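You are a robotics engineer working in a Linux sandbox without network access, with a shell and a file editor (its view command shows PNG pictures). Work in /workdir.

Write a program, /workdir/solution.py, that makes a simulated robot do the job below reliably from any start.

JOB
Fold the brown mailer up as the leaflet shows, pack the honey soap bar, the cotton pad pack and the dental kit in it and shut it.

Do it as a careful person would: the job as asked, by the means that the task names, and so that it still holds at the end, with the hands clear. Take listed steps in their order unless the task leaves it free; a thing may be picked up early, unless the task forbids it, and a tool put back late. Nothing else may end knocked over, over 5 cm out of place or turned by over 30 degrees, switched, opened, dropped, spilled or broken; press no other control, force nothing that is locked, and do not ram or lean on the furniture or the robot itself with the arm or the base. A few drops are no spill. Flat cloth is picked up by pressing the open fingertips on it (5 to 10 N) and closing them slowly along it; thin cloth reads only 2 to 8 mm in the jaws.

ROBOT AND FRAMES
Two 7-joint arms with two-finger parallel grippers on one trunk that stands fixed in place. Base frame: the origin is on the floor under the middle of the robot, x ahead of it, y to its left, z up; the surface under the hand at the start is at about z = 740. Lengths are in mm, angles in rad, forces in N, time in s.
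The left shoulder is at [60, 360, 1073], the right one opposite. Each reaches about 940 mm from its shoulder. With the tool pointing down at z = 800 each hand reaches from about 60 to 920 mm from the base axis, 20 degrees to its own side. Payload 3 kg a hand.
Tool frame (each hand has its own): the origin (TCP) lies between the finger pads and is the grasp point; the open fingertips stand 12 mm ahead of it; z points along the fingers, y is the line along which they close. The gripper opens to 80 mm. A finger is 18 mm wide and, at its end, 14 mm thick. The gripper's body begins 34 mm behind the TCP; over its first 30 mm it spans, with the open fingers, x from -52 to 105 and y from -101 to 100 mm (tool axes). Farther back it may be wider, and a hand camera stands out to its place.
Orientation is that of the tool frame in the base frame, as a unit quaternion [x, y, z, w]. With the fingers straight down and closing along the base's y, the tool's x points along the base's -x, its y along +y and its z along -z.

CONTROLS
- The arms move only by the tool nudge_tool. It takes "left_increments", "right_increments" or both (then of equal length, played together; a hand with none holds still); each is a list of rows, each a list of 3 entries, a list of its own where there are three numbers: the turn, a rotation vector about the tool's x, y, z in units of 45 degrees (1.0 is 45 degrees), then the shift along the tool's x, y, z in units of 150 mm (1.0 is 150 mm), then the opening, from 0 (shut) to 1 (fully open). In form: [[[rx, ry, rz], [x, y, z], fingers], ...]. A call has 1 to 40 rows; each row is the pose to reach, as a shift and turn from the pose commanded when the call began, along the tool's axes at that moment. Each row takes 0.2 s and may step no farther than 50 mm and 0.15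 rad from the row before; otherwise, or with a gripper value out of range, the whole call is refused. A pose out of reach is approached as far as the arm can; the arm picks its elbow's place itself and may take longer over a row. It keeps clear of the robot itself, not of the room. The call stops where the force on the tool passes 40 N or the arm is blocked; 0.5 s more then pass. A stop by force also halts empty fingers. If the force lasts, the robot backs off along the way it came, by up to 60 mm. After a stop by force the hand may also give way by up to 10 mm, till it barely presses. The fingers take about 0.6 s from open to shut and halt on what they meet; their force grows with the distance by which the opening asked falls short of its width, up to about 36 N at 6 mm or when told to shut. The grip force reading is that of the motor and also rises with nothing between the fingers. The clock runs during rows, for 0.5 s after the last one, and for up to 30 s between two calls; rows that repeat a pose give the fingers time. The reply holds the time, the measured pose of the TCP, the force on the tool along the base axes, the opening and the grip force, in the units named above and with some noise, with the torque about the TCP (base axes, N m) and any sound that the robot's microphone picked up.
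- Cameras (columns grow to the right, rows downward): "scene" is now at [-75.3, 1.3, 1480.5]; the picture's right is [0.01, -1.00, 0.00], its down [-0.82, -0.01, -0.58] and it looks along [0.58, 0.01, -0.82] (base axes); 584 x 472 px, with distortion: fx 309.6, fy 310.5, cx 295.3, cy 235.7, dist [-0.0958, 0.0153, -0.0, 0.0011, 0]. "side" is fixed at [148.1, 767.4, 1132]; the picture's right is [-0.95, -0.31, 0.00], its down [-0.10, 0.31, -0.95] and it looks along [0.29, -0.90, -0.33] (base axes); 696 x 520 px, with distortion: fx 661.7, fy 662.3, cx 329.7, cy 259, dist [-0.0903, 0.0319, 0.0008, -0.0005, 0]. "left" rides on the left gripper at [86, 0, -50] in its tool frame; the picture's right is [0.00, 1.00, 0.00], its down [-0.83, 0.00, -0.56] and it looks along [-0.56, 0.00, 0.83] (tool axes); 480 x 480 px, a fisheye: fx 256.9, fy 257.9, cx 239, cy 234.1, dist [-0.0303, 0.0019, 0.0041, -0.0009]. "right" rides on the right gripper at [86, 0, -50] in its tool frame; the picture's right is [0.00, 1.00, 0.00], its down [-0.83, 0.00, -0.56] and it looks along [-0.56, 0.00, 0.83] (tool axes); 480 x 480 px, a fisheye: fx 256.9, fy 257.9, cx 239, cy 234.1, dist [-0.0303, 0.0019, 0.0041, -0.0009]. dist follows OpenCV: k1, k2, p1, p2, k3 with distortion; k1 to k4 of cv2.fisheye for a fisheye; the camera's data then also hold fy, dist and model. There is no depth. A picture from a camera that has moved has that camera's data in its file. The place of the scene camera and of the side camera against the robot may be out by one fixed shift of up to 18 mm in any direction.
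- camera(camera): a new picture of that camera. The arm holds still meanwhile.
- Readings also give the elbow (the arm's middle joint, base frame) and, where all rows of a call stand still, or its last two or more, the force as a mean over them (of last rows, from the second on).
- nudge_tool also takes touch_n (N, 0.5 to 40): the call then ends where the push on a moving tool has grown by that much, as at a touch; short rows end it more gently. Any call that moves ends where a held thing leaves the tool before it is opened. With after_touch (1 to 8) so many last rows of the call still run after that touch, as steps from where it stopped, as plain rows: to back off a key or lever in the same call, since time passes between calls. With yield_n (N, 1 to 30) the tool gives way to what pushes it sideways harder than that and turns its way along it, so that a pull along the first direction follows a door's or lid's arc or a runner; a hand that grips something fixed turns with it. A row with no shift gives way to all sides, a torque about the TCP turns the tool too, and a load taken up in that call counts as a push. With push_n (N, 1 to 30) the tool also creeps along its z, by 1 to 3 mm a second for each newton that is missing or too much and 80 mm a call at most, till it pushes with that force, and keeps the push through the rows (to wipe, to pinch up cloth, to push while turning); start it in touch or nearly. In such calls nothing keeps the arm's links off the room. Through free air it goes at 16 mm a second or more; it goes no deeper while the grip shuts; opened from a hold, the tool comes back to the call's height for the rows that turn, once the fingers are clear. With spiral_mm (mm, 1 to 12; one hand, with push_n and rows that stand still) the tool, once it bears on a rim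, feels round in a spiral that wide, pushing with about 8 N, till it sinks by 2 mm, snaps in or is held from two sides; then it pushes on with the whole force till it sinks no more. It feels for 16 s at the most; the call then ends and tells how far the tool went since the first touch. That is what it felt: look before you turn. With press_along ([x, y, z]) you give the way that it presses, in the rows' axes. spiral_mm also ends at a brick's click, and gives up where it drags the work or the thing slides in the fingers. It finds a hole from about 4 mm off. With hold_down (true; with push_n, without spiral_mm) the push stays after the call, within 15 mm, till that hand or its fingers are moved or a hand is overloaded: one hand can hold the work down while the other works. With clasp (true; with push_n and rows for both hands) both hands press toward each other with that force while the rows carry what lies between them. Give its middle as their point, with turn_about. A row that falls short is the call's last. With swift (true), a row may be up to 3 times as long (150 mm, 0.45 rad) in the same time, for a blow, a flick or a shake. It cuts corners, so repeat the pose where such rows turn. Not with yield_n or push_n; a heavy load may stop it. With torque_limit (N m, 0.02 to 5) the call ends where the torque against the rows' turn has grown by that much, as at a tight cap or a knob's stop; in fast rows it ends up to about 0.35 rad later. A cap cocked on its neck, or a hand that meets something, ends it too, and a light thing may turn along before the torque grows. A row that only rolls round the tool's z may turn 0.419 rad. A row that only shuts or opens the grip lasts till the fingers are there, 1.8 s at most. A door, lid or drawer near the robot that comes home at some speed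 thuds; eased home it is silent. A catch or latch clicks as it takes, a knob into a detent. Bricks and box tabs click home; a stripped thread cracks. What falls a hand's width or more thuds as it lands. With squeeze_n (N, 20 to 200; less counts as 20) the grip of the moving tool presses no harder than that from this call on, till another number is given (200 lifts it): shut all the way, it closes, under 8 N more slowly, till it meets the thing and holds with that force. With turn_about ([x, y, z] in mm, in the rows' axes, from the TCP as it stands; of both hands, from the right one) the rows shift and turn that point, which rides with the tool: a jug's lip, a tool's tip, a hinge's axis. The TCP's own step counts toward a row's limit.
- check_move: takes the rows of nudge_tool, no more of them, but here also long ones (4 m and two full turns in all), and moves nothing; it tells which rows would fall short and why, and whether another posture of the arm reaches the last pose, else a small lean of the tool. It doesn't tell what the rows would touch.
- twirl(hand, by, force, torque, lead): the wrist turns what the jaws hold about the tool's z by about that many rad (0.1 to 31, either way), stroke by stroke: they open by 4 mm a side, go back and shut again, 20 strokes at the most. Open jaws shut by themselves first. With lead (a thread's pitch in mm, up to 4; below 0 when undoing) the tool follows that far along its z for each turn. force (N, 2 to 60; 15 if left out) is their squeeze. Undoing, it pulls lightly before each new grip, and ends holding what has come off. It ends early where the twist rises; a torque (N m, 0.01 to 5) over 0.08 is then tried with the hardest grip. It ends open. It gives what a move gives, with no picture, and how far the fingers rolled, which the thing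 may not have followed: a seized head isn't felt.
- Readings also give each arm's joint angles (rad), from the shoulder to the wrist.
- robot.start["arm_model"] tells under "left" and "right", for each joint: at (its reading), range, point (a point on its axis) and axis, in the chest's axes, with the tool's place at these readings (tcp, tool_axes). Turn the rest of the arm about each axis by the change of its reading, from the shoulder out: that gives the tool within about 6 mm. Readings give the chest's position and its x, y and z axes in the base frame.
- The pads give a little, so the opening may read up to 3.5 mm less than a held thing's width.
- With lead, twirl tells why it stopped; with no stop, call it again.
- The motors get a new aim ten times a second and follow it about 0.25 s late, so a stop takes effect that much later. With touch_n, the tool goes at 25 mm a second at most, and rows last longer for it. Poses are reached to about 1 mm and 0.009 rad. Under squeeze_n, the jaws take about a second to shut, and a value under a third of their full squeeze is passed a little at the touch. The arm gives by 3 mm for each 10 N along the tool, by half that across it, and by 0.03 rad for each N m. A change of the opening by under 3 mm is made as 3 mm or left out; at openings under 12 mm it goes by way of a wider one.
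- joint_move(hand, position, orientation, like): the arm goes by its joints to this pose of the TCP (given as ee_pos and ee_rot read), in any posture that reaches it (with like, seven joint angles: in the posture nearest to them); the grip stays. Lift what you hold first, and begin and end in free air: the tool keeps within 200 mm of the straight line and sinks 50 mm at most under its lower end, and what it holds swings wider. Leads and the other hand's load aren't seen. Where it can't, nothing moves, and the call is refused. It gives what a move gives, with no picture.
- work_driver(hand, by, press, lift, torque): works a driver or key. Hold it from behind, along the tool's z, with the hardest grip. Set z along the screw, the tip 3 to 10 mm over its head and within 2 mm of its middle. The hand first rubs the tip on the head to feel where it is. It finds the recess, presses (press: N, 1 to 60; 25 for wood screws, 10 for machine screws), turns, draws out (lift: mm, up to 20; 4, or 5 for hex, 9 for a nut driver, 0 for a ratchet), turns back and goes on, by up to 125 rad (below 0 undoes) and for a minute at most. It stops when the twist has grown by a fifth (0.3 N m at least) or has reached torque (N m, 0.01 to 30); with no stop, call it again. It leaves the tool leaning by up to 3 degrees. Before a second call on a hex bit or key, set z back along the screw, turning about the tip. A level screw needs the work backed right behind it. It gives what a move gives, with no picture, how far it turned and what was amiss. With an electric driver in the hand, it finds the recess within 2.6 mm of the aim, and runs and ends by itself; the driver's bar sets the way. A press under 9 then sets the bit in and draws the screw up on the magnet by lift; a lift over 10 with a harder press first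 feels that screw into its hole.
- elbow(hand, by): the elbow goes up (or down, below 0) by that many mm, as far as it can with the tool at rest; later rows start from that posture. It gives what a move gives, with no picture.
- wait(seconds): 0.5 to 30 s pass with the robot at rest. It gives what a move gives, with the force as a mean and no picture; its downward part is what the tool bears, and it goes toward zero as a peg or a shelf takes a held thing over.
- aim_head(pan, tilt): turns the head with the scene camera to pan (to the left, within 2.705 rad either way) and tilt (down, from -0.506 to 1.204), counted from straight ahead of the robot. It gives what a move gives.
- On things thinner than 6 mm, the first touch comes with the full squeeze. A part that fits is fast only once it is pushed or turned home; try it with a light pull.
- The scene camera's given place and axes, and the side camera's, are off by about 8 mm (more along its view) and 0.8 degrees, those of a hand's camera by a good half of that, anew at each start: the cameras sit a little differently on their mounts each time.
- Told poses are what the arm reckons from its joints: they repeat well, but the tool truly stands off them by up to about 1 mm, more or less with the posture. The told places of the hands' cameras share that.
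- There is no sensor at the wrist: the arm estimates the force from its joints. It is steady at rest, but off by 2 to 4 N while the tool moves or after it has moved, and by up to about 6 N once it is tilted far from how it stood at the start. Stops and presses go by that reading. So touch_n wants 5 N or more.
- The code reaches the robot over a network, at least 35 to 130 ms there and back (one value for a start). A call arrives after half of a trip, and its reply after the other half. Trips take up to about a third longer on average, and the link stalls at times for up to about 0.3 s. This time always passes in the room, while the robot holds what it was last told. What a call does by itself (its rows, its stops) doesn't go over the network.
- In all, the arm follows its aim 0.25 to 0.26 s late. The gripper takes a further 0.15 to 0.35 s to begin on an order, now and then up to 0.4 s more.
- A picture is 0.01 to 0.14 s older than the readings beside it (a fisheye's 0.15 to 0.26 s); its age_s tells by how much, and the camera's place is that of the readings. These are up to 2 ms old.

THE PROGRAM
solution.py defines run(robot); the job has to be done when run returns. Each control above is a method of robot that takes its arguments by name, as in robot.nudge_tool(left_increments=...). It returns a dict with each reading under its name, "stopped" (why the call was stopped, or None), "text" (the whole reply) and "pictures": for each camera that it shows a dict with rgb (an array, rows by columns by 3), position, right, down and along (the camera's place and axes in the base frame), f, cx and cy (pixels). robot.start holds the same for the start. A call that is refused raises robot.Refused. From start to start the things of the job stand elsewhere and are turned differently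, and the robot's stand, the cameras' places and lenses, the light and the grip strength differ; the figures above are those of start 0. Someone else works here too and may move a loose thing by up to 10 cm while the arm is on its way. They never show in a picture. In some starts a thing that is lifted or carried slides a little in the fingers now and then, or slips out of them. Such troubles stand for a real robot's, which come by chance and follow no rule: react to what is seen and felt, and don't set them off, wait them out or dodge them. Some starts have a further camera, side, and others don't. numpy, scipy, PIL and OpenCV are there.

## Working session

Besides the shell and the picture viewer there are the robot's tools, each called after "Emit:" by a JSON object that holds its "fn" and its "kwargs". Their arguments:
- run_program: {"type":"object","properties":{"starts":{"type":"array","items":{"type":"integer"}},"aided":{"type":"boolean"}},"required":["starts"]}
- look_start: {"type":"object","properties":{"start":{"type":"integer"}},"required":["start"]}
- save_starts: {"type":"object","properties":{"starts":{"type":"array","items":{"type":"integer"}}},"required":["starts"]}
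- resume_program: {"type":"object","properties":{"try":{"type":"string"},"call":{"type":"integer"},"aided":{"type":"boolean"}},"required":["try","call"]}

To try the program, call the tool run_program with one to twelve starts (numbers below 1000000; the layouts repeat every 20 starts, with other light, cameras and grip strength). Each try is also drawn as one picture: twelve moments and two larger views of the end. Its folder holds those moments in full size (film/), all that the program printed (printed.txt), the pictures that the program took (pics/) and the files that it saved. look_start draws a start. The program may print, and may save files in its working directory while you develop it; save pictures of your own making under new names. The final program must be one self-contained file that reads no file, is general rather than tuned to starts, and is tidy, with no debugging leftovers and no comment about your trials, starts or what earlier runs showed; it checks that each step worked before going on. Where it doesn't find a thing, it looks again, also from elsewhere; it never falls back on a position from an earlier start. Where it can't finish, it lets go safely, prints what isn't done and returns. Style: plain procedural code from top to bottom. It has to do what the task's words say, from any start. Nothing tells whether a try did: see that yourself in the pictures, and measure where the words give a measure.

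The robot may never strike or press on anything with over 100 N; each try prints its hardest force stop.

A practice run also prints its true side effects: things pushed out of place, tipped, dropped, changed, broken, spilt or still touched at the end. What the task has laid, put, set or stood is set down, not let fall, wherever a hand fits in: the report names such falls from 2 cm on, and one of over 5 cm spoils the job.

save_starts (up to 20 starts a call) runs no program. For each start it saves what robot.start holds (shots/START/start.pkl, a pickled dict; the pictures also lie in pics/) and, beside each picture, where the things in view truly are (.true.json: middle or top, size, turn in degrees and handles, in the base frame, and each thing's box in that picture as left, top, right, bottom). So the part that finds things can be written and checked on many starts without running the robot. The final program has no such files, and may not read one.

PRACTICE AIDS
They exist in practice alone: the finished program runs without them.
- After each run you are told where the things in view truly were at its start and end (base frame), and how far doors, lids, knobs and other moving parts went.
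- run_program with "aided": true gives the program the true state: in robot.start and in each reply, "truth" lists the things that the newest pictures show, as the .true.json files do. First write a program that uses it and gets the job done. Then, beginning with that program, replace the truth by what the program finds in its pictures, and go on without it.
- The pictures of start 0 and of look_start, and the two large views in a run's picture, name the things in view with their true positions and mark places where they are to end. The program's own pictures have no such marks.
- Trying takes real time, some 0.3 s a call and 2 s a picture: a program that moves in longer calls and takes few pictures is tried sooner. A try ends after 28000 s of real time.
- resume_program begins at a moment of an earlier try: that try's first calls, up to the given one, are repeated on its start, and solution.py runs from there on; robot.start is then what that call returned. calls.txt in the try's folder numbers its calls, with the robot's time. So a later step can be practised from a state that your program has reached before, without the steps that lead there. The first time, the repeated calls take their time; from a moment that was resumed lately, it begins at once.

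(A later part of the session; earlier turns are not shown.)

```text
truly, at the start (base frame, mm): brown mailer middle [587.0, -199.0, 741.0], turned 142.0 degrees; honey soap bar middle [506.0, 230.0, 753.0], turned 171.0 degrees; brown mailer inside top [585.0, -202.0, 743.0], turned 142.0 degrees; cotton pad pack middle [479.0, 152.0, 752.0], turned 164.0 degrees; dental kit middle [455.0, 82.0, 752.0], turned 158.0 degrees; brown mailer back wall middle [531.0, -270.0, 741.0], turned to -0.0 degrees (shut 90.0, open 0.0); brown mailer right back ear middle [437.0, -195.0, 741.0], turned to 0.0 degrees (shut 90.0, open 0.0); brown mailer lid middle [477.0, -340.0, 741.0], turned to -0.0 degrees (shut 90.0, open 0.0); brown mailer right outer wall middle [484.0, -118.0, 741.0], turned to -0.0 degrees (shut 90.0, open 0.0); brown mailer right lid wing middle [389.0, -271.0, 741.0], turned to 0.0 degrees (shut 90.0, open 0.0); brown mailer left back ear middle [627.0, -343.0, 741.0], turned to 0.0 degrees (shut 90.0, open 0.0); brown mailer right wall top middle [455.0, -96.0, 741.0], turned to 0.0 degrees (shut 90.0, open 0.0); brown mailer front wall middle [642.0, -128.0, 741.0], turned to 0.0 degrees (shut 90.0, open 0.0); brown mailer left lid wing middle [565.0, -408.0, 741.0], turned to 0.0 degrees (shut 90.0, open 0.0); brown mailer left outer wall middle [690.0, -280.0, 741.0], turned to -0.0 degrees (shut 90.0, open 0.0); brown mailer right front ear middle [547.0, -55.0, 741.0], turned to -0.0 degrees (shut 90.0, open 0.0)
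truly, at the end (base frame, mm): brown mailer middle [430.0, -119.0, 741.0], turned -86.0 degrees; honey soap bar middle [456.0, -80.0, 752.0], turned -86.0 degrees; brown mailer inside top [434.0, -119.0, 743.0], turned -86.0 degrees; cotton pad pack middle [464.0, -158.0, 751.0], turned -87.0 degrees; dental kit middle [421.0, -115.0, 751.0], turned -85.0 degrees; brown mailer left wall top middle [424.0, -24.0, 807.0], turned to 88.2 degrees (shut 90.0, open 0.0); brown mailer right wall top middle [436.0, -214.0, 807.0], turned to 88.6 degrees (shut 90.0, open 0.0); brown mailer left outer wall middle [424.0, -21.0, 774.0], turned to 89.6 degrees (shut 90.0, open 0.0); brown mailer right front ear middle [404.0, -216.0, 773.0], turned to 89.5 degrees (shut 90.0, open 0.0); brown mailer right outer wall middle [436.0, -217.0, 774.0], turned to 89.6 degrees (shut 90.0, open 0.0); brown mailer left lid wing middle [426.0, -33.0, 780.0], turned to 92.7 degrees (shut 90.0, open 0.0); brown mailer right lid wing middle [437.0, -205.0, 780.0], turned to 92.3 degrees (shut 90.0, open 0.0); brown mailer left front ear middle [392.0, -26.0, 773.0], turned to 89.7 degrees (shut 90.0, open 0.0); brown mailer left inner wall middle [424.0, -28.0, 775.0], turned to 91.2 degrees (shut 90.0, open 0.0); brown mailer right inner wall middle [436.0, -210.0, 775.0], turned to 90.8 degrees (shut 90.0, open 0.0); brown mailer left back ear middle [455.0, -22.0, 772.0], turned to 89.7 degrees (shut 90.0, open 0.0)
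truly, parts that move: brown mailer back wall turns from 90 (shut) to 0 (open) degrees: -0 at the start, -0 to 137.6 on the way, 91 at the end; brown mailer right back ear turns from 90 (shut) to 0 (open) degrees: 0 at the start, 0 to 159.3 on the way, 89.5 at the end; brown mailer lid turns from 90 (shut) to 0 (open) degrees: -0 at the start, -73.5 to 91.4 on the way, 91.3 at the end; brown mailer right outer wall turns from 90 (shut) to 0 (open) degrees: -0 at the start, -0 to 90.4 on the way, 89.6 at the end; brown mailer right lid wing turns from 90 (shut) to 0 (open) degrees: 0 at the start, -0.6 to 155.5 on the way, 92.3 at the end; brown mailer left back ear turns from 90 (shut) to 0 (open) degrees: 0 at the start, -0.2 to 162 on the way, 89.7 at the end; brown mailer right wall top turns from 90 (shut) to 0 (open) degrees: 0 at the start, 0 to 97.8 on the way, 88.6 at the end; brown mailer front wall turns from 90 (shut) to 0 (open) degrees: 0 at the start, -36.3 to 120.4 on the way, 89.4 at the end
The mailer is folded, packed and shut.

start 208: the program ran to its end; ended at 878 s after 330 calls; force stops 0; side effects: none; picture: runs/093_start208/film.png
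truly, at the start (base frame, mm): brown mailer middle [452.0, -193.0, 741.0], turned -95.0 degrees; honey soap bar middle [455.0, 148.0, 753.0], turned -77.0 degrees; brown mailer inside top [456.0, -193.0, 743.0], turned -95.0 degrees; cotton pad pack middle [538.0, 152.0, 752.0], turned -83.0 degrees; dental kit middle [612.0, 157.0, 752.0], turned -89.0 degrees; brown mailer lid middle [630.0, -209.0, 741.0], turned to -0.0 degrees (shut 90.0, open 0.0); brown mailer back wall middle [542.0, -201.0, 741.0], turned to -0.0 degrees (shut 90.0, open 0.0); brown mailer right lid wing middle [620.0, -319.0, 741.0], turned to 0.0 degrees (shut 90.0, open 0.0); brown mailer right back ear middle [529.0, -321.0, 741.0], turned to 0.0 degrees (shut 90.0, open 0.0); brown mailer tuck flap middle [714.0, -216.0, 741.0], turned to -0.0 degrees (shut 90.0, open 0.0); brown mailer left lid wing middle [640.0, -98.0, 741.0], turned to 0.0 degrees (shut 90.0, open 0.0); brown mailer left back ear middle [551.0, -81.0, 741.0], turned to 0.0 degrees (shut 90.0, open 0.0); welcome goods tray middle [530.0, 152.0, 744.0], turned -87.0 degrees; brown mailer right outer wall middle [440.0, -323.0, 741.0], turned to -0.0 degrees (shut 90.0, open 0.0); mailer leaflet middle [879.0, -138.0, 873.0], turned -91.0 degrees; brown mailer right wall top middle [437.0, -359.0, 741.0], turned to 0.0 degrees (shut 90.0, open 0.0)
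truly, at the end (base frame, mm): brown mailer middle [426.0, -122.0, 741.0], turned -85.0 degrees; honey soap bar middle [451.0, -84.0, 752.0], turned -84.0 degrees; brown mailer inside top [430.0, -121.0, 743.0], turned -85.0 degrees; cotton pad pack middle [462.0, -160.0, 751.0], turned -85.0 degrees; dental kit middle [416.0, -118.0, 751.0], turned -86.0 degrees; brown mailer left wall top middle [418.0, -27.0, 807.0], turned to 89.2 degrees (shut 90.0, open 0.0); brown mailer right wall top middle [434.0, -217.0, 807.0], turned to 88.3 degrees (shut 90.0, open 0.0); brown mailer left outer wall middle [418.0, -24.0, 774.0], turned to 89.6 degrees (shut 90.0, open 0.0); brown mailer right front ear middle [401.0, -219.0, 773.0], turned to 89.5 degrees (shut 90.0, open 0.0); brown mailer right outer wall middle [434.0, -220.0, 774.0], turned to 89.6 degrees (shut 90.0, open 0.0); brown mailer left lid wing middle [420.0, -36.0, 780.0], turned to 92.9 degrees (shut 90.0, open 0.0); brown mailer right lid wing middle [434.0, -207.0, 780.0], turned to 92.4 degrees (shut 90.0, open 0.0); brown mailer left inner wall middle [418.0, -31.0, 775.0], turned to 90.2 degrees (shut 90.0, open 0.0); brown mailer left front ear middle [386.0, -30.0, 773.0], turned to 89.5 degrees (shut 90.0, open 0.0); brown mailer right inner wall middle [433.0, -213.0, 775.0], turned to 91.1 degrees (shut 90.0, open 0.0); brown mailer left back ear middle [449.0, -24.0, 772.0], turned to 89.5 degrees (shut 90.0, open 0.0)
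truly, parts that move: brown mailer lid turns from 90 (shut) to 0 (open) degrees: -0 at the start, -73 to 91.4 on the way, 91.4 at the end; brown mailer back wall turns from 90 (shut) to 0 (open) degrees: -0 at the start, -0 to 137.9 on the way, 91 at the end; brown mailer right lid wing turns from 90 (shut) to 0 (open) degrees: 0 at the start, -0.9 to 155.8 on the way, 92.4 at the end; brown mailer right back ear turns from 90 (shut) to 0 (open) degrees: 0 at the start, 0 to 158.2 on the way, 89.5 at the end; brown mailer tuck flap turns from 90 (shut) to 0 (open) degrees: -0 at the start, -1.8 to 121.6 on the way, 88.2 at the end; brown mailer left lid wing turns from 90 (shut) to 0 (open) degrees: 0 at the start, -1.4 to 156.6 on the way, 92.9 at the end; brown mailer left back ear turns from 90 (shut) to 0 (open) degrees: 0 at the start, -0.4 to 159.1 on the way, 89.5 at the end; brown mailer right outer wall turns from 90 (shut) to 0 (open) degrees: -0 at the start, -0.1 to 90.4 on the way, 89.6 at the end
The mailer is folded, packed and shut.

start 209: the program ran to its end; ended at 930 s after 353 calls; force stops 1, the hardest at 40 N; side effects: none; picture: runs/093_start209/film.png
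truly, at the start (base frame, mm): brown mailer middle [530.0, -153.0, 741.0], turned -162.0 degrees; honey soap bar middle [510.0, 265.0, 753.0], turned 152.0 degrees; brown mailer inside top [531.0, -157.0, 743.0], turned -162.0 degrees; cotton pad pack middle [459.0, 200.0, 752.0], turned 146.0 degrees; dental kit middle [414.0, 141.0, 752.0], turned 140.0 degrees; welcome goods tray middle [464.0, 206.0, 744.0], turned 142.0 degrees; brown mailer back wall middle [558.0, -239.0, 741.0], turned to -0.0 degrees (shut 90.0, open 0.0); brown mailer front wall middle [502.0, -68.0, 741.0], turned to 0.0 degrees (shut 90.0, open 0.0); brown mailer left outer wall middle [654.0, -112.0, 741.0], turned to -0.0 degrees (shut 90.0, open 0.0); brown mailer left back ear middle [672.0, -200.0, 741.0], turned to 0.0 degrees (shut 90.0, open 0.0); brown mailer left front ear middle [617.0, -31.0, 741.0], turned to -0.0 degrees (shut 90.0, open 0.0); brown mailer left wall top middle [688.0, -101.0, 741.0], turned to 0.0 degrees (shut 90.0, open 0.0); brown mailer right outer wall middle [405.0, -194.0, 741.0], turned to -0.0 degrees (shut 90.0, open 0.0); brown mailer right back ear middle [443.0, -275.0, 741.0], turned to 0.0 degrees (shut 90.0, open 0.0); brown mailer right front ear middle [388.0, -106.0, 741.0], turned to -0.0 degrees (shut 90.0, open 0.0); brown mailer lid middle [585.0, -322.0, 741.0], turned to -0.0 degrees (shut 90.0, open 0.0)
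truly, at the end (base frame, mm): brown mailer middle [421.0, -120.0, 741.0], turned -85.0 degrees; honey soap bar middle [439.0, -80.0, 752.0], turned -82.0 degrees; brown mailer inside top [425.0, -120.0, 743.0], turned -85.0 degrees; cotton pad pack middle [447.0, -156.0, 751.0], turned -85.0 degrees; dental kit middle [405.0, -115.0, 751.0], turned -84.0 degrees; brown mailer left wall top middle [412.0, -25.0, 807.0], turned to 89.1 degrees (shut 90.0, open 0.0); brown mailer right wall top middle [430.0, -215.0, 807.0], turned to 87.4 degrees (shut 90.0, open 0.0); brown mailer left outer wall middle [412.0, -22.0, 774.0], turned to 89.6 degrees (shut 90.0, open 0.0); brown mailer right front ear middle [398.0, -218.0, 773.0], turned to 89.5 degrees (shut 90.0, open 0.0); brown mailer left lid wing middle [414.0, -34.0, 780.0], turned to 90.4 degrees (shut 90.0, open 0.0); brown mailer right outer wall middle [430.0, -218.0, 774.0], turned to 89.6 degrees (shut 90.0, open 0.0); brown mailer left inner wall middle [412.0, -29.0, 775.0], turned to 90.3 degrees (shut 90.0, open 0.0); brown mailer right lid wing middle [430.0, -205.0, 780.0], turned to 93.4 degrees (shut 90.0, open 0.0); brown mailer left front ear middle [380.0, -28.0, 773.0], turned to 89.5 degrees (shut 90.0, open 0.0); brown mailer right inner wall middle [430.0, -211.0, 775.0], turned to 91.9 degrees (shut 90.0, open 0.0); brown mailer left back ear middle [443.0, -22.0, 772.0], turned to 89.5 degrees (shut 90.0, open 0.0)
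truly, parts that move: brown mailer back wall turns from 90 (shut) to 0 (open) degrees: -0 at the start, -0 to 137.7 on the way, 91 at the end; brown mailer front wall turns from 90 (shut) to 0 (open) degrees: 0 at the start, -37.1 to 120.4 on the way, 89.4 at the end; brown mailer left outer wall turns from 90 (shut) to 0 (open) degrees: -0 at the start, -2.5 to 90 on the way, 89.6 at the end; brown mailer left back ear turns from 90 (shut) to 0 (open) degrees: 0 at the start, -0.3 to 157.6 on the way, 89.5 at the end; brown mailer left front ear turns from 90 (shut) to 0 (open) degrees: -0 at the start, -0 to 158.5 on the way, 89.5 at the end; brown mailer left wall top turns from 90 (shut) to 0 (open) degrees: 0 at the start, 0 to 98.1 on the way, 89.1 at the end; brown mailer right outer wall turns from 90 (shut) to 0 (open) degrees: -0 at the start, -0 to 90.4 on the way, 89.6 at the end; brown mailer right back ear turns from 90 (shut) to 0 (open) degrees: 0 at the start, 0 to 160.9 on the way, 89.5 at the end
The mailer is folded, packed and shut.

start 210: the program ran to its end; ended at 868 s after 325 calls; force stops 0; side effects: none; picture: runs/093_start210/film.png
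truly, at the start (base frame, mm): brown mailer middle [471.0, -48.0, 741.0], turned -88.0 degrees; honey soap bar middle [558.0, 297.0, 753.0], turned 99.0 degrees; brown mailer inside top [475.0, -48.0, 743.0], turned -88.0 degrees; cotton pad pack middle [475.0, 299.0, 752.0], turned 92.0 degrees; dental kit middle [401.0, 301.0, 752.0], turned 86.0 degrees; welcome goods tray middle [483.0, 299.0, 744.0], turned 89.0 degrees; brown mailer back wall middle [561.0, -45.0, 741.0], turned to -0.0 degrees (shut 90.0, open 0.0); brown mailer front wall middle [381.0, -50.0, 741.0], turned to 0.0 degrees (shut 90.0, open 0.0); brown mailer right outer wall middle [475.0, -179.0, 741.0], turned to -0.0 degrees (shut 90.0, open 0.0); brown mailer left outer wall middle [468.0, 83.0, 741.0], turned to -0.0 degrees (shut 90.0, open 0.0); brown mailer right back ear middle [563.0, -166.0, 741.0], turned to 0.0 degrees (shut 90.0, open 0.0); brown mailer left back ear middle [556.0, 75.0, 741.0], turned to 0.0 degrees (shut 90.0, open 0.0); brown mailer right front ear middle [386.0, -171.0, 741.0], turned to -0.0 degrees (shut 90.0, open 0.0); brown mailer left front ear middle [379.0, 70.0, 741.0], turned to -0.0 degrees (shut 90.0, open 0.0); brown mailer right wall top middle [476.0, -215.0, 741.0], turned to 0.0 degrees (shut 90.0, open 0.0); brown mailer lid middle [650.0, -43.0, 741.0], turned to -0.0 degrees (shut 90.0, open 0.0)
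truly, at the end (base frame, mm): brown mailer middle [425.0, -126.0, 741.0], turned -86.0 degrees; honey soap bar middle [452.0, -85.0, 752.0], turned 93.0 degrees; brown mailer inside top [429.0, -126.0, 743.0], turned -86.0 degrees; cotton pad pack middle [457.0, -165.0, 751.0], turned 94.0 degrees; dental kit middle [414.0, -122.0, 751.0], turned 94.0 degrees; brown mailer left wall top middle [419.0, -31.0, 807.0], turned to 84.8 degrees (shut 90.0, open 0.0); brown mailer right wall top middle [431.0, -221.0, 807.0], turned to 88.5 degrees (shut 90.0, open 0.0); brown mailer left outer wall middle [419.0, -28.0, 774.0], turned to 89.6 degrees (shut 90.0, open 0.0); brown mailer left lid wing middle [421.0, -40.0, 780.0], turned to 92.6 degrees (shut 90.0, open 0.0); brown mailer right front ear middle [399.0, -223.0, 773.0], turned to 89.5 degrees (shut 90.0, open 0.0); brown mailer left inner wall middle [419.0, -35.0, 775.0], turned to 94.5 degrees (shut 90.0, open 0.0); brown mailer left front ear middle [387.0, -33.0, 773.0], turned to 89.5 degrees (shut 90.0, open 0.0); brown mailer right outer wall middle [431.0, -225.0, 774.0], turned to 89.6 degrees (shut 90.0, open 0.0); brown mailer right lid wing middle [432.0, -212.0, 780.0], turned to 91.8 degrees (shut 90.0, open 0.0); brown mailer right inner wall middle [431.0, -217.0, 775.0], turned to 90.8 degrees (shut 90.0, open 0.0); brown mailer left back ear middle [450.0, -29.0, 772.0], turned to 89.5 degrees (shut 90.0, open 0.0)
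truly, parts that move: brown mailer back wall turns from 90 (shut) to 0 (open) degrees: -0 at the start, -0 to 137.7 on the way, 91 at the end; brown mailer front wall turns from 90 (shut) to 0 (open) degrees: 0 at the start, -36.5 to 119.6 on the way, 89.4 at the end; brown mailer right outer wall turns from 90 (shut) to 0 (open) degrees: -0 at the start, -0 to 90.4 on the way, 89.6 at the end; brown mailer left outer wall turns from 90 (shut) to 0 (open) degrees: -0 at the start, -2.6 to 90.3 on the way, 89.6 at the end; brown mailer right back ear turns from 90 (shut) to 0 (open) degrees: 0 at the start, 0 to 160.7 on the way, 89.5 at the end; brown mailer left back ear turns from 90 (shut) to 0 (open) degrees: 0 at the start, -0.3 to 158.4 on the way, 89.5 at the end; brown mailer right front ear turns from 90 (shut) to 0 (open) degrees: -0 at the start, -0 to 160.7 on the way, 89.5 at the end; brown mailer left front ear turns from 90 (shut) to 0 (open) degrees: -0 at the start, -0 to 158.7 on the way, 89.5 at the end
The mailer is folded, packed and shut.

start 211: the program ran to its end; ended at 887 s after 336 calls; force stops 0; side effects: none; picture: runs/093_start211/film.png
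truly, at the start (base frame, mm): brown mailer middle [511.0, -179.0, 741.0], turned -110.0 degrees; honey soap bar middle [659.0, 152.0, 753.0], turned 97.0 degrees; brown mailer inside top [515.0, -181.0, 743.0], turned -110.0 degrees; cotton pad pack middle [576.0, 157.0, 752.0], turned 90.0 degrees; dental kit middle [502.0, 161.0, 752.0], turned 84.0 degrees; brown mailer right outer wall middle [466.0, -302.0, 741.0], turned to -0.0 degrees (shut 90.0, open 0.0); brown mailer front wall middle [427.0, -148.0, 741.0], turned to 0.0 degrees (shut 90.0, open 0.0); brown mailer right front ear middle [386.0, -262.0, 741.0], turned to -0.0 degrees (shut 90.0, open 0.0); brown mailer back wall middle [596.0, -211.0, 741.0], turned to -0.0 degrees (shut 90.0, open 0.0); brown mailer right wall top middle [453.0, -336.0, 741.0], turned to 0.0 degrees (shut 90.0, open 0.0); brown mailer right back ear middle [552.0, -323.0, 741.0], turned to 0.0 degrees (shut 90.0, open 0.0); welcome goods tray middle [584.0, 156.0, 744.0], turned 87.0 degrees; brown mailer right inner wall middle [441.0, -369.0, 741.0], turned to 0.0 degrees (shut 90.0, open 0.0); brown mailer left outer wall middle [556.0, -56.0, 741.0], turned to -0.0 degrees (shut 90.0, open 0.0); brown mailer right lid wing middle [640.0, -345.0, 741.0], turned to 0.0 degrees (shut 90.0, open 0.0); brown mailer lid middle [678.0, -241.0, 741.0], turned to -0.0 degrees (shut 90.0, open 0.0)
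truly, at the end (base frame, mm): brown mailer middle [425.0, -120.0, 741.0], turned -86.0 degrees; honey soap bar middle [452.0, -82.0, 752.0], turned 95.0 degrees; brown mailer inside top [429.0, -120.0, 743.0], turned -86.0 degrees; cotton pad pack middle [456.0, -162.0, 751.0], turned 93.0 degrees; dental kit middle [415.0, -117.0, 751.0], turned 94.0 degrees; brown mailer left wall top middle [418.0, -26.0, 807.0], turned to 86.6 degrees (shut 90.0, open 0.0); brown mailer right wall top middle [432.0, -215.0, 807.0], turned to 88.2 degrees (shut 90.0, open 0.0); brown mailer left outer wall middle [417.0, -22.0, 774.0], turned to 89.6 degrees (shut 90.0, open 0.0); brown mailer right front ear middle [400.0, -218.0, 773.0], turned to 89.5 degrees (shut 90.0, open 0.0); brown mailer right outer wall middle [432.0, -219.0, 774.0], turned to 89.6 degrees (shut 90.0, open 0.0); brown mailer left lid wing middle [419.0, -34.0, 780.0], turned to 91.6 degrees (shut 90.0, open 0.0); brown mailer right lid wing middle [433.0, -206.0, 780.0], turned to 93.6 degrees (shut 90.0, open 0.0); brown mailer left inner wall middle [418.0, -29.0, 775.0], turned to 92.8 degrees (shut 90.0, open 0.0); brown mailer left front ear middle [385.0, -28.0, 773.0], turned to 89.5 degrees (shut 90.0, open 0.0); brown mailer right inner wall middle [432.0, -212.0, 775.0], turned to 91.2 degrees (shut 90.0, open 0.0); brown mailer left back ear middle [449.0, -23.0, 772.0], turned to 89.5 degrees (shut 90.0, open 0.0)
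truly, parts that move: brown mailer right outer wall turns from 90 (shut) to 0 (open) degrees: -0 at the start, -0 to 90.1 on the way, 89.6 at the end; brown mailer front wall turns from 90 (shut) to 0 (open) degrees: 0 at the start, -36 to 119.4 on the way, 89.3 at the end; brown mailer right front ear turns from 90 (shut) to 0 (open) degrees: -0 at the start, -0 to 159.1 on the way, 89.5 at the end; brown mailer back wall turns from 90 (shut) to 0 (open) degrees: -0 at the start, -0 to 137.5 on the way, 91 at the end; brown mailer right wall top turns from 90 (shut) to 0 (open) degrees: 0 at the start, 0 to 88.4 on the way, 88.2 at the end; brown mailer right back ear turns from 90 (shut) to 0 (open) degrees: 0 at the start, 0 to 160.1 on the way, 89.5 at the end; brown mailer right inner wall turns from 90 (shut) to 0 (open) degrees: 0 at the start, 0 to 113.7 on the way, 91.2 at the end; brown mailer left outer wall turns from 90 (shut) to 0 (open) degrees: -0 at the start, -2.4 to 90 on the way, 89.6 at the end
The mailer is folded, packed and shut.

start 212: the program ran to its end; ended at 929 s after 347 calls; force stops 0; side effects: none; picture: runs/093_start212/film.png
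truly, at the start (base frame, mm): brown mailer middle [475.0, -120.0, 741.0], turned 143.0 degrees; honey soap bar middle [503.0, 227.0, 753.0], turned 82.0 degrees; brown mailer inside top [473.0, -123.0, 743.0], turned 143.0 degrees; cotton pad pack middle [424.0, 254.0, 752.0], turned 75.0 degrees; dental kit middle [354.0, 277.0, 752.0], turned 69.0 degrees; welcome goods tray middle [432.0, 251.0, 744.0], turned 72.0 degrees; brown mailer left wall top middle [608.0, -221.0, 741.0], turned to 0.0 degrees (shut 90.0, open 0.0); brown mailer left outer wall middle [580.0, -199.0, 741.0], turned to -0.0 degrees (shut 90.0, open 0.0); brown mailer left inner wall middle [636.0, -242.0, 741.0], turned to 0.0 degrees (shut 90.0, open 0.0); brown mailer left front ear middle [625.0, -122.0, 741.0], turned to -0.0 degrees (shut 90.0, open 0.0); mailer leaflet middle [860.0, -120.0, 873.0], turned -111.0 degrees; brown mailer left back ear middle [518.0, -263.0, 741.0], turned to 0.0 degrees (shut 90.0, open 0.0); thread tape reel middle [812.0, 457.0, 762.0], turned -90.0 degrees; thread tape reel middle [810.0, 460.0, 747.0], turned -90.0 degrees; brown mailer front wall middle [530.0, -48.0, 741.0], turned to 0.0 degrees (shut 90.0, open 0.0); brown mailer back wall middle [421.0, -191.0, 741.0], turned to -0.0 degrees (shut 90.0, open 0.0)
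truly, at the end (base frame, mm): brown mailer middle [431.0, -125.0, 741.0], turned -85.0 degrees; honey soap bar middle [459.0, -85.0, 752.0], turned 96.0 degrees; brown mailer inside top [435.0, -125.0, 743.0], turned -85.0 degrees; cotton pad pack middle [463.0, -163.0, 751.0], turned 94.0 degrees; dental kit middle [422.0, -125.0, 751.0], turned 95.0 degrees; brown mailer left wall top middle [423.0, -31.0, 807.0], turned to 89.0 degrees (shut 90.0, open 0.0); brown mailer right wall top middle [439.0, -220.0, 807.0], turned to 90.2 degrees (shut 90.0, open 0.0); brown mailer left outer wall middle [423.0, -27.0, 774.0], turned to 89.6 degrees (shut 90.0, open 0.0); brown mailer right front ear middle [407.0, -223.0, 773.0], turned to 89.5 degrees (shut 90.0, open 0.0); brown mailer right outer wall middle [439.0, -224.0, 774.0], turned to 89.6 degrees (shut 90.0, open 0.0); brown mailer left lid wing middle [425.0, -40.0, 780.0], turned to 92.7 degrees (shut 90.0, open 0.0); brown mailer right lid wing middle [439.0, -212.0, 780.0], turned to 90.3 degrees (shut 90.0, open 0.0); brown mailer left inner wall middle [423.0, -34.0, 775.0], turned to 90.4 degrees (shut 90.0, open 0.0); brown mailer left front ear middle [391.0, -33.0, 773.0], turned to 89.5 degrees (shut 90.0, open 0.0); brown mailer right inner wall middle [439.0, -216.0, 775.0], turned to 89.2 degrees (shut 90.0, open 0.0); brown mailer left back ear middle [454.0, -28.0, 772.0], turned to 89.5 degrees (shut 90.0, open 0.0)
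truly, parts that move: brown mailer left wall top turns from 90 (shut) to 0 (open) degrees: 0 at the start, 0 to 98 on the way, 89 at the end; brown mailer left outer wall turns from 90 (shut) to 0 (open) degrees: -0 at the start, -2.6 to 90 on the way, 89.6 at the end; brown mailer left inner wall turns from 90 (shut) to 0 (open) degrees: 0 at the start, 0 to 103.1 on the way, 90.4 at the end; brown mailer left front ear turns from 90 (shut) to 0 (open) degrees: -0 at the start, -0 to 158.4 on the way, 89.5 at the end; brown mailer left back ear turns from 90 (shut) to 0 (open) degrees: 0 at the start, -0.5 to 159.6 on the way, 89.5 at the end; brown mailer front wall turns from 90 (shut) to 0 (open) degrees: 0 at the start, -38.2 to 120.3 on the way, 89.3 at the end; brown mailer back wall turns from 90 (shut) to 0 (open) degrees: -0 at the start, -0 to 137.9 on the way, 91.1 at the end; brown mailer left lid wing turns from 90 (shut) to 0 (open) degrees: 0 at the start, -1.5 to 156.2 on the way, 92.7 at the end
Broken off (pack the honey soap bar): stopped in row 6 (left hand): the held thing left the tool; the commanded pose is now the measured one.
The mailer is folded, packed and shut.

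start 214: the program ran to its end; ended at 911 s after 340 calls; force stops 0; side effects: none; picture: runs/093_start214/film.png
truly, at the start (base frame, mm): brown mailer middle [459.0, -182.0, 741.0], turned -101.0 degrees; honey soap bar middle [459.0, 252.0, 753.0], turned -118.0 degrees; brown mailer inside top [463.0, -183.0, 743.0], turned -101.0 degrees; cotton pad pack middle [524.0, 201.0, 752.0], turned -124.0 degrees; dental kit middle [583.0, 156.0, 752.0], turned -130.0 degrees; welcome goods tray middle [518.0, 206.0, 744.0], turned -128.0 degrees; brown mailer right outer wall middle [433.0, -311.0, 741.0], turned to -0.0 degrees (shut 90.0, open 0.0); brown mailer back wall middle [547.0, -199.0, 741.0], turned to -0.0 degrees (shut 90.0, open 0.0); brown mailer right back ear middle [522.0, -317.0, 741.0], turned to 0.0 degrees (shut 90.0, open 0.0); brown mailer front wall middle [371.0, -165.0, 741.0], turned to 0.0 degrees (shut 90.0, open 0.0); brown mailer right wall top middle [427.0, -346.0, 741.0], turned to 0.0 degrees (shut 90.0, open 0.0); brown mailer right front ear middle [348.0, -283.0, 741.0], turned to -0.0 degrees (shut 90.0, open 0.0); brown mailer right inner wall middle [420.0, -380.0, 741.0], turned to 0.0 degrees (shut 90.0, open 0.0); brown mailer left inner wall middle [497.0, 16.0, 741.0], turned to 0.0 degrees (shut 90.0, open 0.0); brown mailer lid middle [634.0, -216.0, 741.0], turned to -0.0 degrees (shut 90.0, open 0.0); brown mailer right lid wing middle [613.0, -325.0, 741.0], turned to 0.0 degrees (shut 90.0, open 0.0)
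truly, at the end (base frame, mm): brown mailer middle [429.0, -115.0, 741.0], turned -87.0 degrees; honey soap bar middle [459.0, -77.0, 752.0], turned -85.0 degrees; brown mailer inside top [433.0, -115.0, 743.0], turned -87.0 degrees; cotton pad pack middle [462.0, -154.0, 751.0], turned -88.0 degrees; dental kit middle [419.0, -113.0, 751.0], turned -89.0 degrees; brown mailer left wall top middle [424.0, -20.0, 807.0], turned to 88.7 degrees (shut 90.0, open 0.0); brown mailer right wall top middle [434.0, -210.0, 807.0], turned to 89.3 degrees (shut 90.0, open 0.0); brown mailer left outer wall middle [423.0, -16.0, 774.0], turned to 89.6 degrees (shut 90.0, open 0.0); brown mailer right front ear middle [401.0, -211.0, 773.0], turned to 89.5 degrees (shut 90.0, open 0.0); brown mailer left lid wing middle [425.0, -29.0, 780.0], turned to 92.6 degrees (shut 90.0, open 0.0); brown mailer right outer wall middle [434.0, -213.0, 774.0], turned to 89.6 degrees (shut 90.0, open 0.0); brown mailer left front ear middle [391.0, -22.0, 773.0], turned to 89.5 degrees (shut 90.0, open 0.0); brown mailer right lid wing middle [434.0, -201.0, 780.0], turned to 91.6 degrees (shut 90.0, open 0.0); brown mailer left inner wall middle [424.0, -24.0, 775.0], turned to 90.7 degrees (shut 90.0, open 0.0); brown mailer right inner wall middle [433.0, -206.0, 775.0], turned to 90.1 degrees (shut 90.0, open 0.0); brown mailer left back ear middle [455.0, -18.0, 772.0], turned to 89.5 degrees (shut 90.0, open 0.0)
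truly, parts that move: brown mailer right outer wall turns from 90 (shut) to 0 (open) degrees: -0 at the start, -0 to 90.2 on the way, 89.6 at the end; brown mailer back wall turns from 90 (shut) to 0 (open) degrees: -0 at the start, -0 to 137.1 on the way, 91.1 at the end; brown mailer right back ear turns from 90 (shut) to 0 (open) degrees: 0 at the start, 0 to 158.4 on the way, 89.5 at the end; brown mailer front wall turns from 90 (shut) to 0 (open) degrees: 0 at the start, -35.3 to 119.3 on the way, 89.3 at the end; brown mailer right wall top turns from 90 (shut) to 0 (open) degrees: 0 at the start, 0 to 97.7 on the way, 89.3 at the end; brown mailer right front ear turns from 90 (shut) to 0 (open) degrees: -0 at the start, -0 to 161.6 on the way, 89.5 at the end; brown mailer right inner wall turns from 90 (shut) to 0 (open) degrees: 0 at the start, 0 to 110.2 on the way, 90.1 at the end; brown mailer left inner wall turns from 90 (shut) to 0 (open) degrees: 0 at the start, 0 to 109.3 on the way, 90.7 at the end
Broken off (pack the honey soap bar): the honey soap bar is not where it was.
The mailer is folded, packed and shut.
```

```bash
cd /workdir && cmp solution.py dev/clean_093.py && echo same && wc -l solution.py && ls runs | tail -15
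```

```text
same
1608 solution.py
092_start199
092_start200
092_start201
093_start202
093_start203
093_start204
093_start205
093_start206
093_start207
093_start208
093_start209
093_start210
093_start211
093_start212
093_start214
```

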